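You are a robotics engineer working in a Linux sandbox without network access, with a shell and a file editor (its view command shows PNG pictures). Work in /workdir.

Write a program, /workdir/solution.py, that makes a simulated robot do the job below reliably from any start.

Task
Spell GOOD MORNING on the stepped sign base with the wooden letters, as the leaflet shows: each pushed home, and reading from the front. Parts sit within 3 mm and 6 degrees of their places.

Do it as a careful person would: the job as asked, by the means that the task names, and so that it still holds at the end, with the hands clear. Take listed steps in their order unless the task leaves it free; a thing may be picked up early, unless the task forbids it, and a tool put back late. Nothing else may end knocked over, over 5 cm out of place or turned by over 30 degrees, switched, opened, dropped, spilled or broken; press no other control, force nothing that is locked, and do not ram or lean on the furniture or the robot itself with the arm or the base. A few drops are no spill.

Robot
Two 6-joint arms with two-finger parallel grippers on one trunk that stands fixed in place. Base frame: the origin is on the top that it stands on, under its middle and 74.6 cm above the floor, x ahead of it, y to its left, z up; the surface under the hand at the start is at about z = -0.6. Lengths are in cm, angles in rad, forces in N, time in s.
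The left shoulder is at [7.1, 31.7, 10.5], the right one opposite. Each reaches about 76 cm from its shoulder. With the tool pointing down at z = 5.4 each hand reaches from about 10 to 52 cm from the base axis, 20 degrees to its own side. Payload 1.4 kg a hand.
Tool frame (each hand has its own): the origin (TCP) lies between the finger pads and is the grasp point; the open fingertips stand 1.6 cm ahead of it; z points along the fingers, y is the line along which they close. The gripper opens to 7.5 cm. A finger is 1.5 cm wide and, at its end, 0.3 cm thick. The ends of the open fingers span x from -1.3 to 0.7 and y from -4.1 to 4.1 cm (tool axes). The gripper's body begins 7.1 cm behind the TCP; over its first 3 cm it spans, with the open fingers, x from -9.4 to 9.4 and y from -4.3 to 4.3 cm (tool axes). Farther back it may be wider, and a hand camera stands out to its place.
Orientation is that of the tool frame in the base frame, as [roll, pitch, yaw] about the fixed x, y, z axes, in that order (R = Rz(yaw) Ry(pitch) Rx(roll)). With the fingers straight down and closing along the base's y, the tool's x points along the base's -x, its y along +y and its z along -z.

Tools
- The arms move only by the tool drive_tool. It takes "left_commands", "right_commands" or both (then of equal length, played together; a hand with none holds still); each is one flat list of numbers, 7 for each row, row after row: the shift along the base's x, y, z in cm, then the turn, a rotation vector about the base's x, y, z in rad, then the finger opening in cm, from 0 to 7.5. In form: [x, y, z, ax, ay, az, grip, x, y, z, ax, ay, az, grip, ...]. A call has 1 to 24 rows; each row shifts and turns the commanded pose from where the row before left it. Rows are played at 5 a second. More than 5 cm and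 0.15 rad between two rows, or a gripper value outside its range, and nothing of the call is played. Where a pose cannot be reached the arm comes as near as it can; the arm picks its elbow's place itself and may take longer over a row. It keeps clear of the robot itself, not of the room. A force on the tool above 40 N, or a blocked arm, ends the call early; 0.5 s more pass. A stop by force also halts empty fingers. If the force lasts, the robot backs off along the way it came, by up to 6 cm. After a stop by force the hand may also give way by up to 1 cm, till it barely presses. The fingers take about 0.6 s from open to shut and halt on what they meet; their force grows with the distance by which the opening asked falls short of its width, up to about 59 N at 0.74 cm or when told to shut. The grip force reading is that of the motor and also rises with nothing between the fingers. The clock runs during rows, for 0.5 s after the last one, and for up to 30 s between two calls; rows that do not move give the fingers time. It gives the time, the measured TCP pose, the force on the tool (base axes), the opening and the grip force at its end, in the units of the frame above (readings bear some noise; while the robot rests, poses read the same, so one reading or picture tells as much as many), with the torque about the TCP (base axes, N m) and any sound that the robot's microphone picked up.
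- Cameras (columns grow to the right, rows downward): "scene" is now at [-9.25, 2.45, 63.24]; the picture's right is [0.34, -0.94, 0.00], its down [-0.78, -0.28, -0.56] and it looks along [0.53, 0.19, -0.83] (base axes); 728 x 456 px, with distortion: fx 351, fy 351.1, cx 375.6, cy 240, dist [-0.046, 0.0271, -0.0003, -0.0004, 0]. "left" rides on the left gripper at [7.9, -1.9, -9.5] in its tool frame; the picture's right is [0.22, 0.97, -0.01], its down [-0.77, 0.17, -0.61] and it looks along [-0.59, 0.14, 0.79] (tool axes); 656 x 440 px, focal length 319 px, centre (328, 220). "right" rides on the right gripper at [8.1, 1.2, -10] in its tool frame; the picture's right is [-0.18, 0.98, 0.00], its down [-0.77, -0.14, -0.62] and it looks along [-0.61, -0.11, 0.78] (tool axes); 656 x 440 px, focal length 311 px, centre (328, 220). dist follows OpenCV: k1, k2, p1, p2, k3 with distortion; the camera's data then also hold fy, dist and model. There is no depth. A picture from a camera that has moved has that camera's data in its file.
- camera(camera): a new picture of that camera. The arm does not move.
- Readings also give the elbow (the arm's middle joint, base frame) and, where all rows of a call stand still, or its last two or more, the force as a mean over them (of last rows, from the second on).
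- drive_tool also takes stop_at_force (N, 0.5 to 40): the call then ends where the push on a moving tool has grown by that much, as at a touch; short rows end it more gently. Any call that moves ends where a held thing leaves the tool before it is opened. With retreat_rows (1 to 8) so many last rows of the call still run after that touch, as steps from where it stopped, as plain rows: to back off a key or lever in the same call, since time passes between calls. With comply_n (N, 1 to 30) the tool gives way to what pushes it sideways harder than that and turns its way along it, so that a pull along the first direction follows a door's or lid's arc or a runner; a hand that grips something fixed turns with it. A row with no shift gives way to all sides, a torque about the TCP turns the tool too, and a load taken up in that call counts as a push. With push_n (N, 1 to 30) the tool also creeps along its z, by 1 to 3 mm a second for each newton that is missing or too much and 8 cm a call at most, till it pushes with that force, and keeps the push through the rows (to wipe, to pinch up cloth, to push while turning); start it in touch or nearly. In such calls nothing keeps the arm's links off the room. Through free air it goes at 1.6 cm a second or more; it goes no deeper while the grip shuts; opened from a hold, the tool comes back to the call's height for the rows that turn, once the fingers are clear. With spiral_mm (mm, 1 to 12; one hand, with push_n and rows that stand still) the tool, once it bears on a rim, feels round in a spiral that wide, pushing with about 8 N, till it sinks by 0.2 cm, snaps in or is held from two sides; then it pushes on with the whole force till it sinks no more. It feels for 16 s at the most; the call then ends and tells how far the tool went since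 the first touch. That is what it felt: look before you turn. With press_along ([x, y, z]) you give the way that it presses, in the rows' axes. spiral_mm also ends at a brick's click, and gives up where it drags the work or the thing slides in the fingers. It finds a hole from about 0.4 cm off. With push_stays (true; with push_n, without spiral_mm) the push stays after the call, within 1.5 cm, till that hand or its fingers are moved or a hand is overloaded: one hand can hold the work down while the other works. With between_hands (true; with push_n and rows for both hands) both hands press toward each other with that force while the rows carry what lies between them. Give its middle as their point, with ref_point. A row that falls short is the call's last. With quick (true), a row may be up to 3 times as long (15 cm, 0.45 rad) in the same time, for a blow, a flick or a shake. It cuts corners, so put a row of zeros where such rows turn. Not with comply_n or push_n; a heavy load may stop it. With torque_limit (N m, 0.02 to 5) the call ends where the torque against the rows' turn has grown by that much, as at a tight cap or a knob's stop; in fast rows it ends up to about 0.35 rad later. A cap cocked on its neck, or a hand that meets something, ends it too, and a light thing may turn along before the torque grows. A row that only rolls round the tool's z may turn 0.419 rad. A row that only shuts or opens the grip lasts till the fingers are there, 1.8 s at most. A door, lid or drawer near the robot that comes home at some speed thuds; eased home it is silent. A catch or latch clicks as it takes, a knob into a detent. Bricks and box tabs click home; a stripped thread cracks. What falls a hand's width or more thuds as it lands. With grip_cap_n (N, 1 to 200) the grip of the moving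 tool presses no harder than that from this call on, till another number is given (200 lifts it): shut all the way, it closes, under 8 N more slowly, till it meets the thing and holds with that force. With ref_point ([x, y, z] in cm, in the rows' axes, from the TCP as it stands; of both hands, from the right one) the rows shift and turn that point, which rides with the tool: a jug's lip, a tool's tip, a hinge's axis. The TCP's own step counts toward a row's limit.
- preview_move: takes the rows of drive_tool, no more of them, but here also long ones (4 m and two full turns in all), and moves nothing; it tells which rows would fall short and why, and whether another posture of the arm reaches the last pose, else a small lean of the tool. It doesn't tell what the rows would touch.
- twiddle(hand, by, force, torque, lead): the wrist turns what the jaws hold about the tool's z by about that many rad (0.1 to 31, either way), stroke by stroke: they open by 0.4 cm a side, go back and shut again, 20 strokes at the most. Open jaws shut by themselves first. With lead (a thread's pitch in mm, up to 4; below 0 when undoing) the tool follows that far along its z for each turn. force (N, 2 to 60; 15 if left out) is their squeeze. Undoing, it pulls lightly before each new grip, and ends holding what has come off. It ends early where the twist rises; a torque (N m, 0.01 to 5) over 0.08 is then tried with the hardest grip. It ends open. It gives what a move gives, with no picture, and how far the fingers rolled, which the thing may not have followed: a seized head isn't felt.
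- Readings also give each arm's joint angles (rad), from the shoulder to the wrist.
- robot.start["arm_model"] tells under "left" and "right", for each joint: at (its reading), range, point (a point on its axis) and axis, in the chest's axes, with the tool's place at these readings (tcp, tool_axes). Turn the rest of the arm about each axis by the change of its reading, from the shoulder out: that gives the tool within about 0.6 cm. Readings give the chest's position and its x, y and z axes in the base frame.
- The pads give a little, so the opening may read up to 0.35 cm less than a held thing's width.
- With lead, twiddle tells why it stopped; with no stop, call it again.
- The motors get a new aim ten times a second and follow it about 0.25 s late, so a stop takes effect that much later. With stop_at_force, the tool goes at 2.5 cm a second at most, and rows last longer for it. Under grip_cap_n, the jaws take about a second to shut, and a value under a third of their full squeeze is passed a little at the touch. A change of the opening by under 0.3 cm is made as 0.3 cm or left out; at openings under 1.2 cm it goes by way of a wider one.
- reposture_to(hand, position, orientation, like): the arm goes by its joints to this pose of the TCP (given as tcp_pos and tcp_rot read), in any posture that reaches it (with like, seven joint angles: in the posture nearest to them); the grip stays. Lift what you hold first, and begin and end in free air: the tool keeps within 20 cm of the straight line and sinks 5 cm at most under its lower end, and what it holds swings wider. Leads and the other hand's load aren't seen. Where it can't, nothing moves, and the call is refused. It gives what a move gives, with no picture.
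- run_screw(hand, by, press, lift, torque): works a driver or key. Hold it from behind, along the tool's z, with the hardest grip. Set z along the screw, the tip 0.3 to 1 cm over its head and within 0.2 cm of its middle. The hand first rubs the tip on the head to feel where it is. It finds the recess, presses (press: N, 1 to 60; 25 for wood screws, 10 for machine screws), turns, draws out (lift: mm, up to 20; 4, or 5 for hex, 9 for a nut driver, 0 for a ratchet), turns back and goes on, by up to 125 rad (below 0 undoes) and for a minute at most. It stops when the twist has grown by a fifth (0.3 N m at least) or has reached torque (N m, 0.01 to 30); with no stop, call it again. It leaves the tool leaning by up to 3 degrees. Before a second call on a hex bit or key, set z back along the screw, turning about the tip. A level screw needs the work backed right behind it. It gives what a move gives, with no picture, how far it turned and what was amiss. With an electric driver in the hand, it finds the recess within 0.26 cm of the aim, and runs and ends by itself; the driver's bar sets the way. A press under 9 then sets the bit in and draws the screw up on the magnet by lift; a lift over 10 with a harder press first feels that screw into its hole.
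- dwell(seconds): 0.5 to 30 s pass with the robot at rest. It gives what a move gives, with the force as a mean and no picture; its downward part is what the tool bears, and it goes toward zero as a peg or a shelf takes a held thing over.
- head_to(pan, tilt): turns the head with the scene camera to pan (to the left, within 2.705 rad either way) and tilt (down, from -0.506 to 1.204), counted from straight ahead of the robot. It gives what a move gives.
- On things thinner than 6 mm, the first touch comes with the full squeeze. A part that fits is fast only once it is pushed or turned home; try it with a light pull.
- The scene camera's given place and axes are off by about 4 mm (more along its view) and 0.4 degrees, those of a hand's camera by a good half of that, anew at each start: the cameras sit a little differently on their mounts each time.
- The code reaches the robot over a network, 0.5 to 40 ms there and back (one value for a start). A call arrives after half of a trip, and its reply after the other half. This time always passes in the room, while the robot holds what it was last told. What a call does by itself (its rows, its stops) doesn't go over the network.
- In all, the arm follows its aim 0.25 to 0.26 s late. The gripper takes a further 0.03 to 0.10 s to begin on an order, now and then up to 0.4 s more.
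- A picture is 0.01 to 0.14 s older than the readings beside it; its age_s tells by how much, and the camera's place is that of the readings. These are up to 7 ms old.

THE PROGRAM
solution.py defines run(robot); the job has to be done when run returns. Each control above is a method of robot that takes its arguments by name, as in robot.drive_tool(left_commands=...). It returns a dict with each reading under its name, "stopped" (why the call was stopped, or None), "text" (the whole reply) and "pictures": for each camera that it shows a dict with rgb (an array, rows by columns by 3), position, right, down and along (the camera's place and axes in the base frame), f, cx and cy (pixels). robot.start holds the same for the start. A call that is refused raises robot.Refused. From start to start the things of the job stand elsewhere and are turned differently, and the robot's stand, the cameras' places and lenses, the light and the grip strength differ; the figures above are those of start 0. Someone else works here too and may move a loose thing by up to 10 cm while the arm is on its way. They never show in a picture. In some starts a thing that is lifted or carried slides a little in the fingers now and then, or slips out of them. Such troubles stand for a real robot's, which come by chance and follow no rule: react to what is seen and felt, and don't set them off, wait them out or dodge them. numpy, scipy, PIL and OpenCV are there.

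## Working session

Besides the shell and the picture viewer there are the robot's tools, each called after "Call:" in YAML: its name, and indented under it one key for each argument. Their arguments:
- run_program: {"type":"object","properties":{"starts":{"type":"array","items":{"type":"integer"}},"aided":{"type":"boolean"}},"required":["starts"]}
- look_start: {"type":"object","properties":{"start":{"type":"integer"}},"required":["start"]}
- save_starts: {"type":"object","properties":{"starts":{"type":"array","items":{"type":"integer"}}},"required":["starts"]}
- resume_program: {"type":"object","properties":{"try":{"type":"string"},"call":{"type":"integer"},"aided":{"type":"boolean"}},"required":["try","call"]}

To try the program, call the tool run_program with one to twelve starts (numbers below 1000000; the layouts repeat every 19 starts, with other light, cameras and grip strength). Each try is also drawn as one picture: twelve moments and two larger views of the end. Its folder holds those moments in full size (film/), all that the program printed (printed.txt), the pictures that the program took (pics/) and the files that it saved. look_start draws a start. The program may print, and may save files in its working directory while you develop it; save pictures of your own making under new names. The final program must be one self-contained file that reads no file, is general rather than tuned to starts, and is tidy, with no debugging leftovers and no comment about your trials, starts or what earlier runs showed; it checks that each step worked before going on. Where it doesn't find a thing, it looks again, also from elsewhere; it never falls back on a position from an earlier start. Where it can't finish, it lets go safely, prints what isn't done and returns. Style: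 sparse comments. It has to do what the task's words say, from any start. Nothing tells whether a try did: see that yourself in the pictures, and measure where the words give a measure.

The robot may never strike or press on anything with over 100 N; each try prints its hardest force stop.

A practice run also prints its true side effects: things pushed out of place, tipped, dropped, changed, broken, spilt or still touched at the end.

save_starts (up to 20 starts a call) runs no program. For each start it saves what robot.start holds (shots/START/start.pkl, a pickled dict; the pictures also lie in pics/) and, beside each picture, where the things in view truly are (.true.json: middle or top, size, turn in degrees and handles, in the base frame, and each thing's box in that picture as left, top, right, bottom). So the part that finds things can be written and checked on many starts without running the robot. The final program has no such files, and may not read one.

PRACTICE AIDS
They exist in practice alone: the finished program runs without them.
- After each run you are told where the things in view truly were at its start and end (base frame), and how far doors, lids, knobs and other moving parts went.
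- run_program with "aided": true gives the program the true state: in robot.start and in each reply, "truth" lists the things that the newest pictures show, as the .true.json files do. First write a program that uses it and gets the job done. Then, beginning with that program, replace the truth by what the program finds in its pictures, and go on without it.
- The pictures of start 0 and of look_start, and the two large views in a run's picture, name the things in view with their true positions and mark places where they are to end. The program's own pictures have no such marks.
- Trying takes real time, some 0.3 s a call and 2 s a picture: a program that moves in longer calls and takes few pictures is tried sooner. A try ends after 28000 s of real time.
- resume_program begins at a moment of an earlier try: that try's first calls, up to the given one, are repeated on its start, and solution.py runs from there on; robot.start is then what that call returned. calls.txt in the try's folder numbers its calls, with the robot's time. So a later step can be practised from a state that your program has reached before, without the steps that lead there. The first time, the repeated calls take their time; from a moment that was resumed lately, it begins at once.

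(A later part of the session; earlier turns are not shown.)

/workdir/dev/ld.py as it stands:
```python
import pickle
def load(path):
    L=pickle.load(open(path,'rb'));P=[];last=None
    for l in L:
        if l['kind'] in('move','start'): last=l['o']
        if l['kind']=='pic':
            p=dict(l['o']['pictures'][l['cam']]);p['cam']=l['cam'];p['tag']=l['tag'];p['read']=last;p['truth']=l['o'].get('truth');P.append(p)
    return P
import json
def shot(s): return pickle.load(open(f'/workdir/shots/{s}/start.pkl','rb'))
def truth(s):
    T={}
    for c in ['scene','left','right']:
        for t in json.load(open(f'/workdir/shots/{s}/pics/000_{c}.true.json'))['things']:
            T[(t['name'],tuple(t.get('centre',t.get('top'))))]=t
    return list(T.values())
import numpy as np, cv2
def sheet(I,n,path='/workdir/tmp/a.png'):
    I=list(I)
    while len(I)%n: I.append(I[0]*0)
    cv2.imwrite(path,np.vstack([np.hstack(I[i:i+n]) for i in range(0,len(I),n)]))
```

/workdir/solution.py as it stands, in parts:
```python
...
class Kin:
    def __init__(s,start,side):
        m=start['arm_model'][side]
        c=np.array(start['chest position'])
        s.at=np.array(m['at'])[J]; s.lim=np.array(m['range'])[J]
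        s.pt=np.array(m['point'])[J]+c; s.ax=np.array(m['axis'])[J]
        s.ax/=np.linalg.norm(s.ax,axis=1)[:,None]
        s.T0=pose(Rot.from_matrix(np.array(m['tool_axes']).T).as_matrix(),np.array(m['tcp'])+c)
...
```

View /workdir/tmp/a.png

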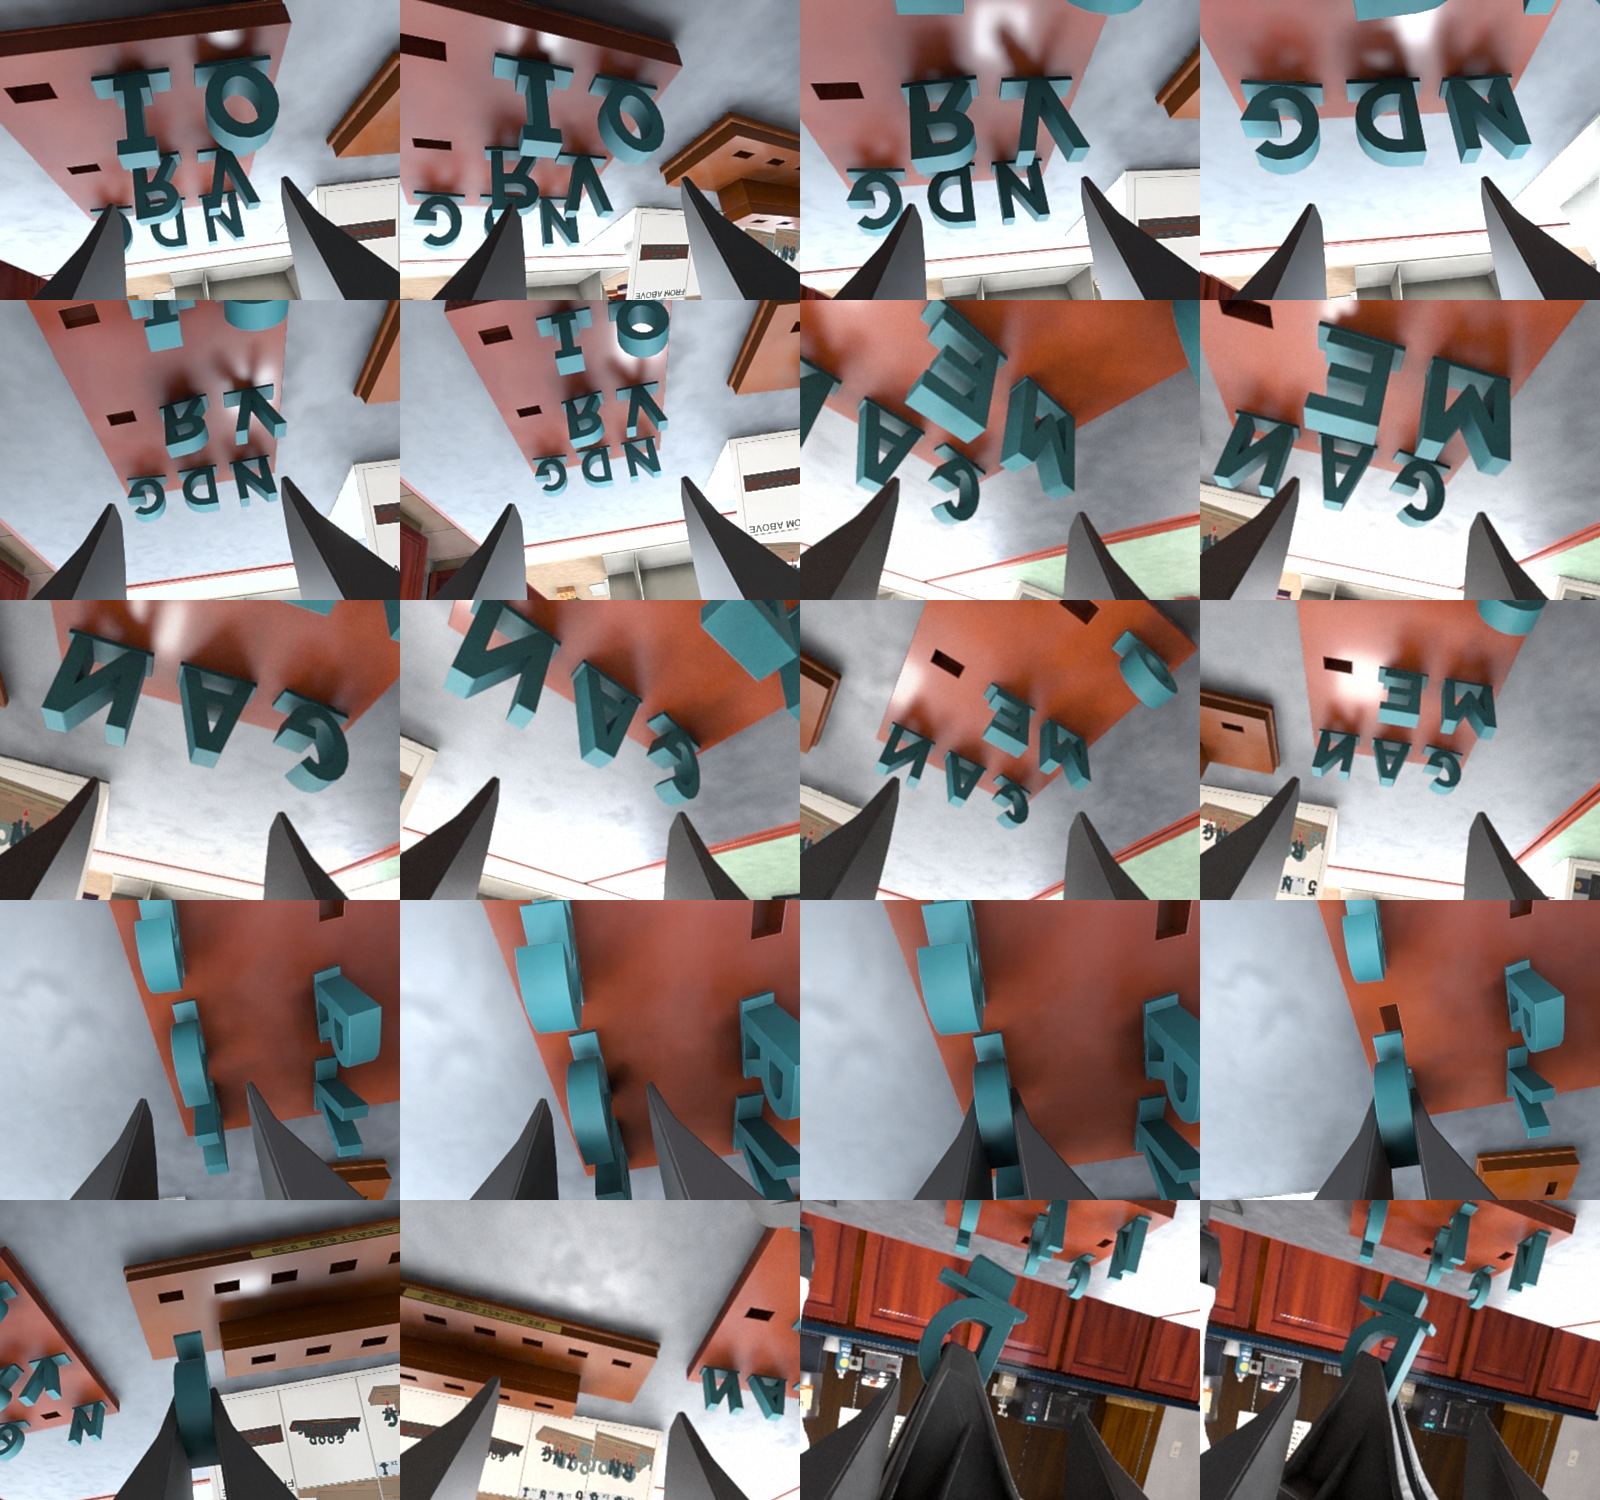

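```bash
cd /workdir/dev; cat >> ld.py <<'EOF'
def zoom(rgb,x0,y0,w,h,k,g=.7): return cv2.resize((255*(rgb[y0:y0+h,x0:x0+w,::-1]/255.)**g).astype(np.uint8),None,fx=k,fy=k,interpolation=cv2.INTER_CUBIC)
EOF
python3 -c "
from ld import *
P=load('../runs/004_start0/log.pkl')
sheet([zoom(P[19]['rgb'],240,45,125,150,4),zoom(P[20]['rgb'],255,65,125,150,4),zoom(P[21]['rgb'],260,65,125,150,4)],3)
"
```

```text
(no output)
```

View /workdir/tmp/a.png

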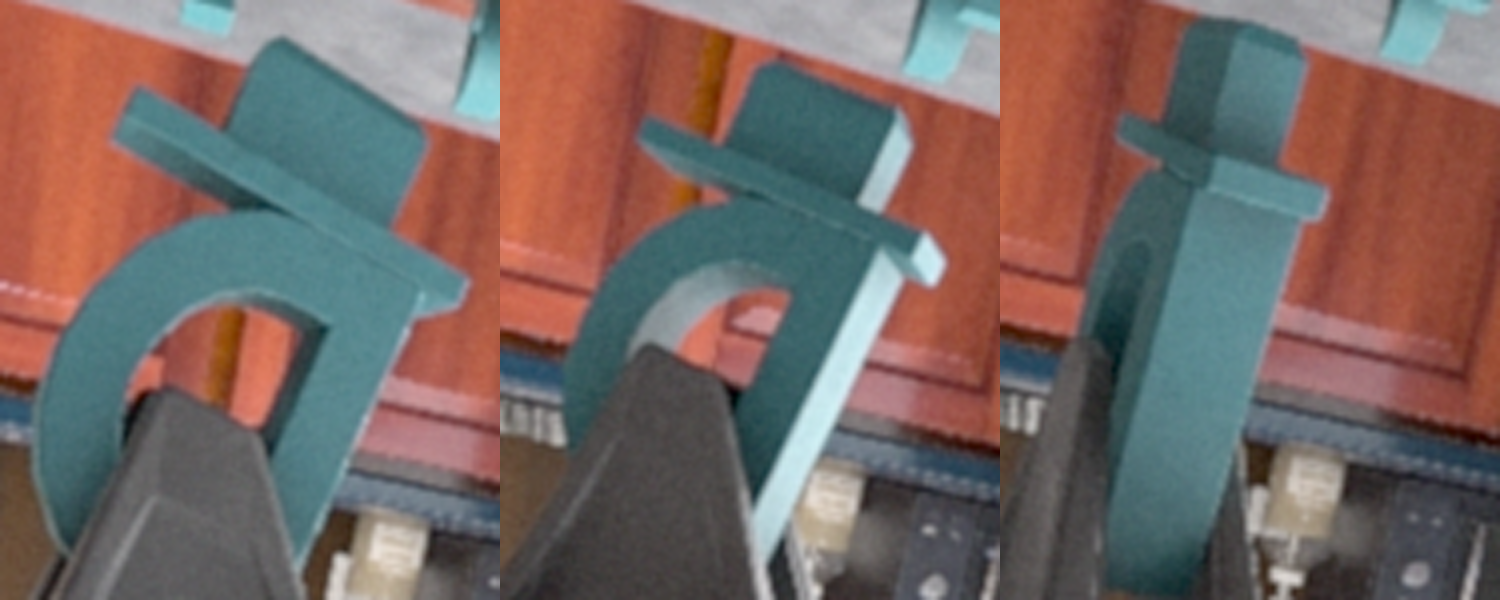

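```bash
cd /workdir/dev
cat > p1_geom.py <<'EOF'
"""Spells GOOD MORNING on the stepped sign base.

Lengths are in cm. A letter's frame lies in the middle of the underside of its foot, a slot's in the middle of its
mouth: x along the reading direction, y to the back, z up. A letter is home when the two frames coincide.
"""
import itertools

import cv2
import numpy as np
from scipy.optimize import linear_sum_assignment
from scipy.spatial import ConvexHull
from scipy.spatial.transform import Rotation


# ---------------------------------------------------------------- poses

def rot(v):
    return cv2.Rodrigues(np.asarray(v, float))[0]


def rotvec(R):
    return Rotation.from_matrix(R).as_rotvec()


def pose(R=np.eye(3), p=(0, 0, 0)):
    T = np.eye(4)
    T[:3, :3], T[:3, 3] = R, p
    return T


def shift(x=0.0, y=0.0, z=0.0):
    return pose(p=(x, y, z))


def turn(x=0.0, y=0.0, z=0.0):
    return pose(rot((x, y, z)))


def step(v):
    return pose(rot(v[3:]), v[:3])


def unstep(T):
    return np.r_[T[:3, 3], rotvec(T[:3, :3])]


def inv(T):
    return pose(T[:3, :3].T, -T[:3, :3].T @ T[:3, 3])


def apply(T, points):
    return np.asarray(points, float) @ T[:3, :3].T + T[:3, 3]


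def unit(v):
    return v / np.maximum(np.linalg.norm(v, axis=-1, keepdims=True), 1e-9)


def apart(A, B):
    """Distance and angle between two poses."""
    d = unstep(inv(A) @ B)
    return np.linalg.norm(d[:3]), np.linalg.norm(d[3:])


def yaw_of(T):
    return np.arctan2(T[1, 0], T[0, 0])


FLIP = turn(z=np.pi)


EOF
cat > p2_shapes.py <<'EOF'
# ---------------------------------------------------------------- shapes (at scale 1)

def box(x0, x1, y0, y1):
    return [(x0, y0), (x1, y0), (x1, y1), (x0, y1)]


def arc(cx, cy, rx, ry, a0, a1, n):
    return [(cx + rx * np.cos(a), cy + ry * np.sin(a)) for a in np.radians(np.linspace(a0, a1, n + 1))]


THICK, HEIGHT, WIDTH, TENON = 1.4, 5.4, 4.4, 1.4
SIGN_SLOTS = [((i - 1.5) * 5.2, 3.2, 7.0) for i in range(4)] + [((i - 3) * 5.2, -2.2, 2.6) for i in range(7)]
BLOCK_SLOTS = [(x, y, 2.0) for y in (8.5, 0.0, -8.5) for x in (-5.8, 0.0, 5.8)]
#GLYPHS


class Solid:
    """Faces to draw, and points along the edges to fit (place, direction, the normals of both faces, sharpness)."""

    def __init__(self, scale=1.0):
        self.scale, self.faces, self.edges = scale, [], np.zeros((0, 13))

    def face(self, rings, normal):
        self.faces.append(([np.array(r, float) * self.scale for r in rings], normal))

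    def edge(self, a, b, n1, n2, spacing):
        n = max(1, round(np.linalg.norm(b - a) / spacing) - 1)
        points = (a + np.outer(np.arange(1, n + 1) / (n + 1), b - a)) * self.scale
        rest = np.tile(np.r_[unit(b - a), n1, n2, n1 @ n2 < 0.7], (n, 1))
        self.edges = np.vstack([self.edges, np.hstack([points, rest])])

    def prism(self, rings, lo, hi, R=np.eye(3), spacing=0.3, fit=('top', 'side')):
        """Extrudes an outline (counter-clockwise) with its holes (clockwise) along the third axis of R."""
        up = R[:, 2]
        low, high = ([np.c_[r, np.full(len(r), z)] @ R.T for r in rings] for z in (lo, hi))
        self.face(high, up)
        self.face(low, -up)
        for k, (a, b) in enumerate(zip(low, high)):
            normals = unit(np.cross(np.roll(a, -1, 0) - a, up))
            for i, normal in enumerate(normals):
                j = (i + 1) % len(a)
                self.face([[a[i], a[j], b[j], b[i]]], normal)
                if 'top' in fit:
                    self.edge(b[i], b[j], normal, up, spacing if k == 0 else min(spacing, 0.25))
                if 'bottom' in fit:
                    self.edge(a[i], a[j], normal, -up, spacing)
                if 'side' in fit and (k == 0 or 'bottom' in fit):
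                    self.edge(a[i], b[i], normal, normals[i - 1], spacing)
        return self


def pockets(slots, w, d):
    return [box(x - w, x + w, y - d, y + d)[::-1] for x, y, _ in slots]


def sign_solid(scale):
    solid = Solid(scale).prism([box(-19.5, 19.5, -4.7, 5.0)], 0, 1.0, fit=())
    solid.prism([box(-19.2, 19.2, -4.3, 5.0)] + pockets(SIGN_SLOTS[4:], 1.12, 0.47), 1.2, 2.6, spacing=0.5)
    return solid.prism([box(-11.5, 11.5, 1.4, 5.0)] + pockets(SIGN_SLOTS[:4], 1.12, 0.47), 2.6, 7.0, spacing=0.5)


def block_solid(scale):
    solid = Solid(scale).prism([box(-8.8, 8.8, -11, 11)], 0, 0.5, fit=())
    return solid.prism([box(-8.8, 8.8, -11, 11)] + pockets(BLOCK_SLOTS, 1.25, 0.6), 0.5, 2.0, spacing=0.5)


def letter_solid(name, scale):
    upright = rot((np.pi / 2, 0, 0))
    solid = Solid(scale).prism(GLYPHS[name], -THICK / 2, THICK / 2, upright, 0.22, ('top', 'bottom', 'side'))
    return solid.prism([box(-1.1, 1.1, -0.45, 0.45)], 0.1 - TENON, 0, spacing=0.25, fit=('side',))


def hull_solid(points):
    solid, hull = Solid(), ConvexHull(points)
    for corners, plane in zip(hull.simplices, hull.equations):
        solid.face([hull.points[corners]], plane[:3])
    return solid


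def finger_solids(opening):
    corners = np.array([(0.8, 0, 1.7), (0.8, 0.45, 1.7), (-0.8, 0, 1.7), (-0.8, 0.45, 1.7),
                        (1.0, 0, -6), (1.0, 3.0, -6), (-7.5, 0, -6), (-7.5, 2.5, -6)])
    return [hull_solid((corners + (0, opening / 2, 0)) * (1, side, 1)) for side in (1, -1)]


EOF
cat > p3_vision.py <<'EOF'
# ---------------------------------------------------------------- fitting shapes to pictures

class Item:
    """A solid at a pose. `give` is how far it may be off along and about the axes of `pivot`, a frame in its own."""

    def __init__(self, solid, T, give=np.zeros(6), pivot=np.eye(4), rides=False):
        self.solid, self.T, self.give, self.pivot = solid, T, np.array(give, float), pivot
        self.rides = rides  # fixed to the camera; T is then in the camera's frame
        self.off, self.seen, self.match = np.zeros(6), 0, 0.0

    def in_camera(self, camera):
        return self.T if self.rides else inv(camera) @ self.T


class View:
    """One picture without distortion, with its gradients and its tint (teal above zero, wood below)."""

    def __init__(self, picture):
        rgb = np.ascontiguousarray(picture['rgb'], np.uint8)
        self.f, self.centre = float(picture['f']), np.array([picture['cx'], picture['cy']]) - 0.5
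        self.size = np.array(rgb.shape[1::-1])
        if picture.get('dist') is not None:
            K, ideal = (np.array([[self.f, 0, self.centre[0]], [0, fy, self.centre[1]], [0, 0, 1]])
                        for fy in (picture.get('fy', self.f), self.f))
            maps = cv2.initUndistortRectifyMap(K, np.array(picture['dist'], float), None, ideal,
                                               rgb.shape[1::-1], cv2.CV_32FC1)
            rgb = cv2.remap(rgb, *maps, cv2.INTER_CUBIC, borderMode=cv2.BORDER_REPLICATE)
        axes = np.array([picture['right'], picture['down'], picture['along']], float).T
        self.camera = pose(Rotation.from_matrix(axes).as_matrix(), picture['position'])
        self.rgb = rgb
        smooth = cv2.GaussianBlur(rgb.astype(np.float32), (0, 0), 0.7)
        level = np.sqrt((cv2.GaussianBlur(smooth, (0, 0), 5).mean(2, keepdims=True) + 15) / 100)
        self.gx, self.gy = (cv2.Sobel(smooth, -1, a, 1 - a) / (8 * level) for a in (1, 0))
        tint = np.log((smooth[..., 1] + smooth[..., 2]) / 2 + 12) - np.log(smooth[..., 0] + 12)
        self.tint = tint - np.median(np.append(tint[(np.abs(tint) < 0.2) & (smooth.max(2) < 245)], 0))
        self.light = smooth.mean(2)
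        self.teal = np.clip((self.tint - 0.1) / 0.15, 0, 1).astype(np.float32)
        self.wood = np.clip((-self.tint - 0.12) / 0.2, 0, 1).astype(np.float32)

    def project(self, points):
        return self.f * points[..., :2] / np.maximum(points[..., 2:], 0.3) + self.centre

    def inside(self, uv, margin=3):
        return ((uv > margin) & (uv < self.size - 1 - margin)).all(-1)

    def sample(self, image, uv):
        at = np.clip(np.rint(uv), 0, self.size - 1).astype(int)
        return image[at[..., 1], at[..., 0]]

    def draw(self, items, camera):
        """Inverse depth and item number at each pixel."""
        near, label = np.zeros(self.size[::-1], np.float32), np.full(self.size[::-1], -1, np.int16)
        for number, item in enumerate(items):
            T = item.in_camera(camera)
            eye = inv(T)[:3, 3]
            for rings, normal in item.solid.faces:
                offset = normal @ (rings[0][0] - eye)
                if offset > -1e-3:
                    continue
                outlines = [self.project(r) for r in (clip_near(apply(T, r)) for r in rings) if len(r)]
                if not outlines:
                    continue
                lo = np.maximum(outlines[0].min(0), 0).astype(int)
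                hi = np.minimum(outlines[0].max(0) + 2, self.size).astype(int)
                if (hi <= lo).any():
                    continue
                mask = np.zeros((hi - lo)[::-1], np.uint8)
                cv2.fillPoly(mask, [np.rint((o - lo) * 16).astype(np.int32) for o in outlines], 1, shift=4)
                n = T[:3, :3] @ normal / offset
                u, v = ((np.arange(lo[a], hi[a]) - self.centre[a]) / self.f for a in (0, 1))
                nearest = 1 / max(apply(T, rings[0])[:, 2].min(), 1.0)
                depth = np.minimum(n[0] * u + n[1] * v[:, None] + n[2], nearest)
                window = np.s_[lo[1]:hi[1], lo[0]:hi[0]]
                front = (mask > 0) & (depth > near[window])
                near[window][front], label[window][front] = depth[front], number
        return near, label

    def visible_edges(self, items, camera):
        near = cv2.erode(self.draw(items, camera)[0], np.ones((3, 3), np.uint8))
        found = []
        for item in items:
            T, edges = item.in_camera(camera), item.solid.edges
            sight = unit(inv(T)[:3, 3] - edges[:, :3])
            a, b = (sight * edges[:, 6:9]).sum(1), (sight * edges[:, 9:12]).sum(1)
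            points = apply(T, edges[:, :3])
            uv = self.project(points)
            shown = np.where(edges[:, 12] > 0, np.maximum(a, b) > 0.08, a * b < 0)
            shown &= (points[:, 2] > 2) & self.inside(uv) & (self.sample(near, uv) * (points[:, 2] - 0.3) < 1)
            found.append(edges[shown, :6])
        return found

    def edge_pixels(self, T, edges):
        points = apply(T, edges[:, :3])
        uv = self.project(points)
        along = unit(self.project(points + 0.01 * edges[:, 3:] @ T[:3, :3].T) - uv)
        return points, uv, along[:, ::-1] * (1, -1)

    def nearest_edges(self, uv, normals, reach):
        """How far along each normal the likeliest edge in the picture lies, and how clear it is."""
        steps = np.arange(-reach - 0.5, reach + 0.6, 0.5)
        where = (uv[:, None] + steps[:, None] * normals[:, None]).astype(np.float32)
        gx, gy = (cv2.remap(g, where, None, cv2.INTER_CUBIC) for g in (self.gx, self.gy))
        nx, ny = normals[:, 0, None, None], normals[:, 1, None, None]
        across, along = np.linalg.norm(gx * nx + gy * ny, axis=2), np.linalg.norm(gx * ny - gy * nx, axis=2)
        mid = across[:, 1:-1]
        peak = (mid >= across[:, :-2]) & (mid > across[:, 2:]) & (mid > 2 * along[:, 1:-1]) & (mid > 3)
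        score = peak * np.sqrt(mid) * np.exp(-(steps[1:-1] / reach) ** 2)
        rows, i = np.arange(len(uv)), score.argmax(1) + 1
        a, b, c = across[rows, i - 1], across[rows, i], across[rows, i + 1]
        return steps[i] + 0.25 * (a - c) / np.minimum(a - 2 * b + c, -1e-6), peak.any(1) * b * b / (b * b + 36)

    def refine(self, items, camera, give, reaches, expected=None):
        """Moves the camera and the items till their edges lie on those in the picture; returns the camera.

        `give` maps six unit errors to a step of the camera, in its own axes, away from the pose `expected`.
        """
        expected = camera if expected is None else expected
        solve_give = np.linalg.pinv(give)
        for number, reach in enumerate(reaches):
            if number in (0, len(reaches) // 2):
                edges = self.visible_edges(items, camera)
            H = np.eye(6 + 6 * len(items))
            g = -np.concatenate([solve_give @ unstep(inv(expected) @ camera)] + [item.off for item in items])
            for k, (item, own) in enumerate(zip(items, edges)):
                item.seen, item.match = len(own), 0.0
                if not len(own):
                    continue
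                T = item.in_camera(camera)
                points, uv, normals = self.edge_pixels(T, own)
                error, clear = self.nearest_edges(uv, normals, reach)
                item.match = np.mean(np.minimum(2 * clear, 1) * np.exp(-(error / 1.2) ** 2))
                slope = np.c_[normals, -(normals * points[:, :2]).sum(1) / points[:, 2]] * self.f / points[:, 2:]
                frame = T @ item.pivot
                own_slope, own_points = slope @ frame[:3, :3], apply(inv(frame), points)
                J = np.c_[-np.c_[slope, np.cross(points, slope)] @ give * (not item.rides),
                          np.c_[own_slope, np.cross(own_points, own_slope)] * item.give]
                weight = clear / (1 + (error / (0.3 * reach)) ** 2) / (0.4 * reach) ** 2
                at = np.r_[0:6, 6 + 6 * k:12 + 6 * k]
                H[np.ix_(at, at)] += J.T @ (J * weight[:, None])
                g[at] += J.T @ (weight * error)
            change = np.linalg.solve(H, g).reshape(-1, 6)
            camera = camera @ step(give @ change[0])
            for item, d in zip(items, change[1:]):
                item.off = item.off + d
                item.T = item.T @ item.pivot @ step(d * item.give) @ inv(item.pivot)
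        return camera

    def edge_maps(self, spread):
        """Edge strength in each of eight directions, at half size and widened by `spread` pixels."""
        maps = []
        for angle in np.arange(8) * np.pi / 8:
            c, s = float(np.cos(angle)), float(np.sin(angle))
            strength = np.linalg.norm(self.gx * c + self.gy * s, axis=2)
            strength -= 1.5 * np.linalg.norm(self.gx * s - self.gy * c, axis=2)
            strength = cv2.dilate(np.clip((strength - 3) / 12, 0, 1), np.ones((spread, spread), np.uint8))
            maps.append(cv2.GaussianBlur(strength, (0, 0), spread / 3)[::2, ::2])
        return maps

    def rough_cameras(self, items, camera, span, count):
        """Camera poses, up to `span` pixels off, at which the items' edges best cover those in the picture."""
        fixed = [self.edge_pixels(item.in_camera(camera), own)
                 for item, own in zip(items, self.visible_edges(items, camera)) if len(own) and not item.rides]
        if not fixed:
            return []
        points, _, normals = (np.vstack(part) for part in zip(*fixed))
        points, normals = (a[::len(a) // 350 + 1] for a in (points, normals))
        middle, half = points.mean(0), span // 2
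        maps = [np.pad(m, half + 1) for m in self.edge_maps(5)]
        found = []
        for roll, closer in itertools.product((-0.1, -0.05, 0, 0.05, 0.1), (-1.2, 0, 1.2)):
            move = step(np.r_[unit(middle) * closer, unit(middle) * roll])
            uv = self.project(apply(move, points))
            bins = np.rint((np.arctan2(normals[:, 1], normals[:, 0]) + roll) * 8 / np.pi).astype(int) % 8
            total, keep = np.zeros((2 * half + 1,) * 2, np.float32), self.inside(uv, 0)
            for (u, v), b in zip(np.rint(uv[keep] / 2).astype(int), bins[keep]):
                total += maps[b][v + 1:v + 2 * half + 2, u + 1:u + 2 * half + 2]
            for _ in range(2):
                _, score, _, best = cv2.minMaxLoc(total)
                cv2.circle(total, best, 5, 0, -1)
                offset = 2 * (np.array(best) - half)
                ray = unit(np.r_[middle[:2] / middle[2] + offset / self.f, 1])
                found.append((score, offset, camera @ inv(turn(*np.cross(unit(middle), ray)) @ move)))
        chosen = []
        for _, offset, guess in sorted(found, key=lambda f: -f[0]):
            if sum(np.linalg.norm(offset - other) < 8 for other, _ in chosen) < 2:
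                chosen.append((offset, guess))
        return [guess for _, guess in chosen[:count]]

    def locate(self, items, camera, give, good=0.72, span=60):
        """Like refine, but searches widely where the expected pose does not fit; returns camera and match."""
        begin, best = [item.T for item in items], None

        def guesses():
            yield camera
            yield from self.rough_cameras(items, camera, span, 4)

        for guess in guesses():
            fitted = self.refine(items, guess, give, (10, 8, 6, 4, 3, 2, 2, 1.5), camera)
            fixed = [item for item in items if not item.rides]
            match = sum(item.match * item.seen for item in fixed) / (sum(item.seen for item in fixed) + 5)
            if best is None or match > best[0]:
                best = match, fitted, [(item.T, item.off, item.seen, item.match) for item in items]
            for item, T in zip(items, begin):
                item.T, item.off = T, np.zeros(6)
            if match > good:
                break
        for item, state in zip(items, best[2]):
            item.T, item.off, item.seen, item.match = state
        return best[1], best[0]


def clip_near(ring, near=1.0):
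    if ring[:, 2].min() > near:
        return ring
    kept = []
    for a, b in zip(ring, np.roll(ring, -1, 0)):
        if a[2] > near:
            kept.append(a)
        if (a[2] > near) != (b[2] > near):
            kept.append(a + (b - a) * (near - a[2]) / (b[2] - a[2]))
    return np.array(kept)


EOF
cat > sol.py <<'EOF'
import glob,os
os.environ.setdefault('OPENBLAS_NUM_THREADS','1')
for _f in sorted(glob.glob('/workdir/dev/p[0-9]_*.py')): exec(compile(open(_f).read(),_f,'exec'))
from ld import *
import time
def overlay(v,items,cam,k=1,crop=None):
    im=cv2.resize((255*(v.rgb[:,:,::-1]/255.)**.8).astype(np.uint8),None,fx=k,fy=k,interpolation=cv2.INTER_CUBIC)
    for it,e in zip(items,v.visible_edges(items,cam)):
        if not len(e): continue
        _,uv,n=v.edge_pixels(it.in_camera(cam),e);er,cl=v.nearest_edges(uv,n,2)
        for u,a,c in zip(uv,er,cl): cv2.circle(im,tuple(np.rint(((u+.5)*k-.5)*16).astype(int).tolist()),14,(0,255,0) if c>0 and abs(a)<.8 else (255,0,255),-1,cv2.LINE_AA,4)
    if crop: x,y,w,h=[int(a*k) for a in crop]; im=im[y:y+h,x:x+w]
    return im
EOF
cat > m1.py <<'EOF'
from sol import *
P=load('../runs/004_start0/log.pkl');s=.972
B={'right':pose(rot([0,0,np.radians(-87)]),(35.6,-22.2,-.6)),'left':pose(rot([0,0,np.radians(-88)]),(23,44.8,-.6))}
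sol=block_solid(s);out=[]
give=np.diag([.5,.5,.5,.04,.04,.04])
for i,slot,dy in [(0,6,0),(0,7,0),(2,3,0),(2,4,6),(4,0,2),(4,1,0),(4,2,-7),(8,3,0),(8,4,0),(9,0,-7),(9,1,0),(9,2,0)]:
    v=View(P[i]);W=B[P[i]['cam']];it=[Item(sol,W)];t=time.time()
    cam,m=v.locate(it,v.camera,give)
    print(i,round(m,2),(cam[:3,3]-v.camera[:3,3]).round(2),np.degrees(rotvec(cam[:3,:3]@v.camera[:3,:3].T)).round(1),round(time.time()-t,2))
    L=inv(cam)@W@shift(*np.array(BLOCK_SLOTS[slot])*s)@turn(z=np.radians(dy))
    k=66;x,z=np.meshgrid(np.arange(-3*k,3*k)/k,6-np.arange(0,int(6.5*k))/k)
    uv=v.project(apply(L,np.dstack([x,x*0-.7,z])*s)).astype(np.float32)
    im=cv2.remap((255*(v.rgb[:,:,::-1]/255.)**.55).astype(np.uint8),uv,None,cv2.INTER_CUBIC)
    im[::k,::3]=(0,255,255);im[::3,::k]=(0,255,255);out.append(im)
sheet(out,4)
EOF
python3 m1.py
```

```text
0 0.47 [-0.48  0.17  0.39] [ 2.5  0.7 -0.4] 0.19
0 0.47 [-0.48  0.17  0.39] [ 2.5  0.7 -0.4] 0.16
2 0.48 [-0.48  0.1   0.37] [ 2.7  0.5 -0.3] 0.14
2 0.48 [-0.48  0.1   0.37] [ 2.7  0.5 -0.3] 0.14
4 0.49 [-0.4   0.19  0.4 ] [ 2.6  0.4 -0.4] 0.12
4 0.49 [-0.4   0.19  0.4 ] [ 2.6  0.4 -0.4] 0.13
4 0.49 [-0.4   0.19  0.4 ] [ 2.6  0.4 -0.4] 0.13
8 0.42 [ 0.34  0.4  -0.19] [-3.1 -0.5 -2.2] 0.14
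8 0.42 [ 0.34  0.4  -0.19] [-3.1 -0.5 -2.2] 0.15
9 0.36 [ 0.03 -0.22 -0.1 ] [-0.1  0.5 -2.3] 0.13
9 0.36 [ 0.03 -0.22 -0.1 ] [-0.1  0.5 -2.3] 0.13
9 0.36 [ 0.03 -0.22 -0.1 ] [-0.1  0.5 -2.3] 0.13
```

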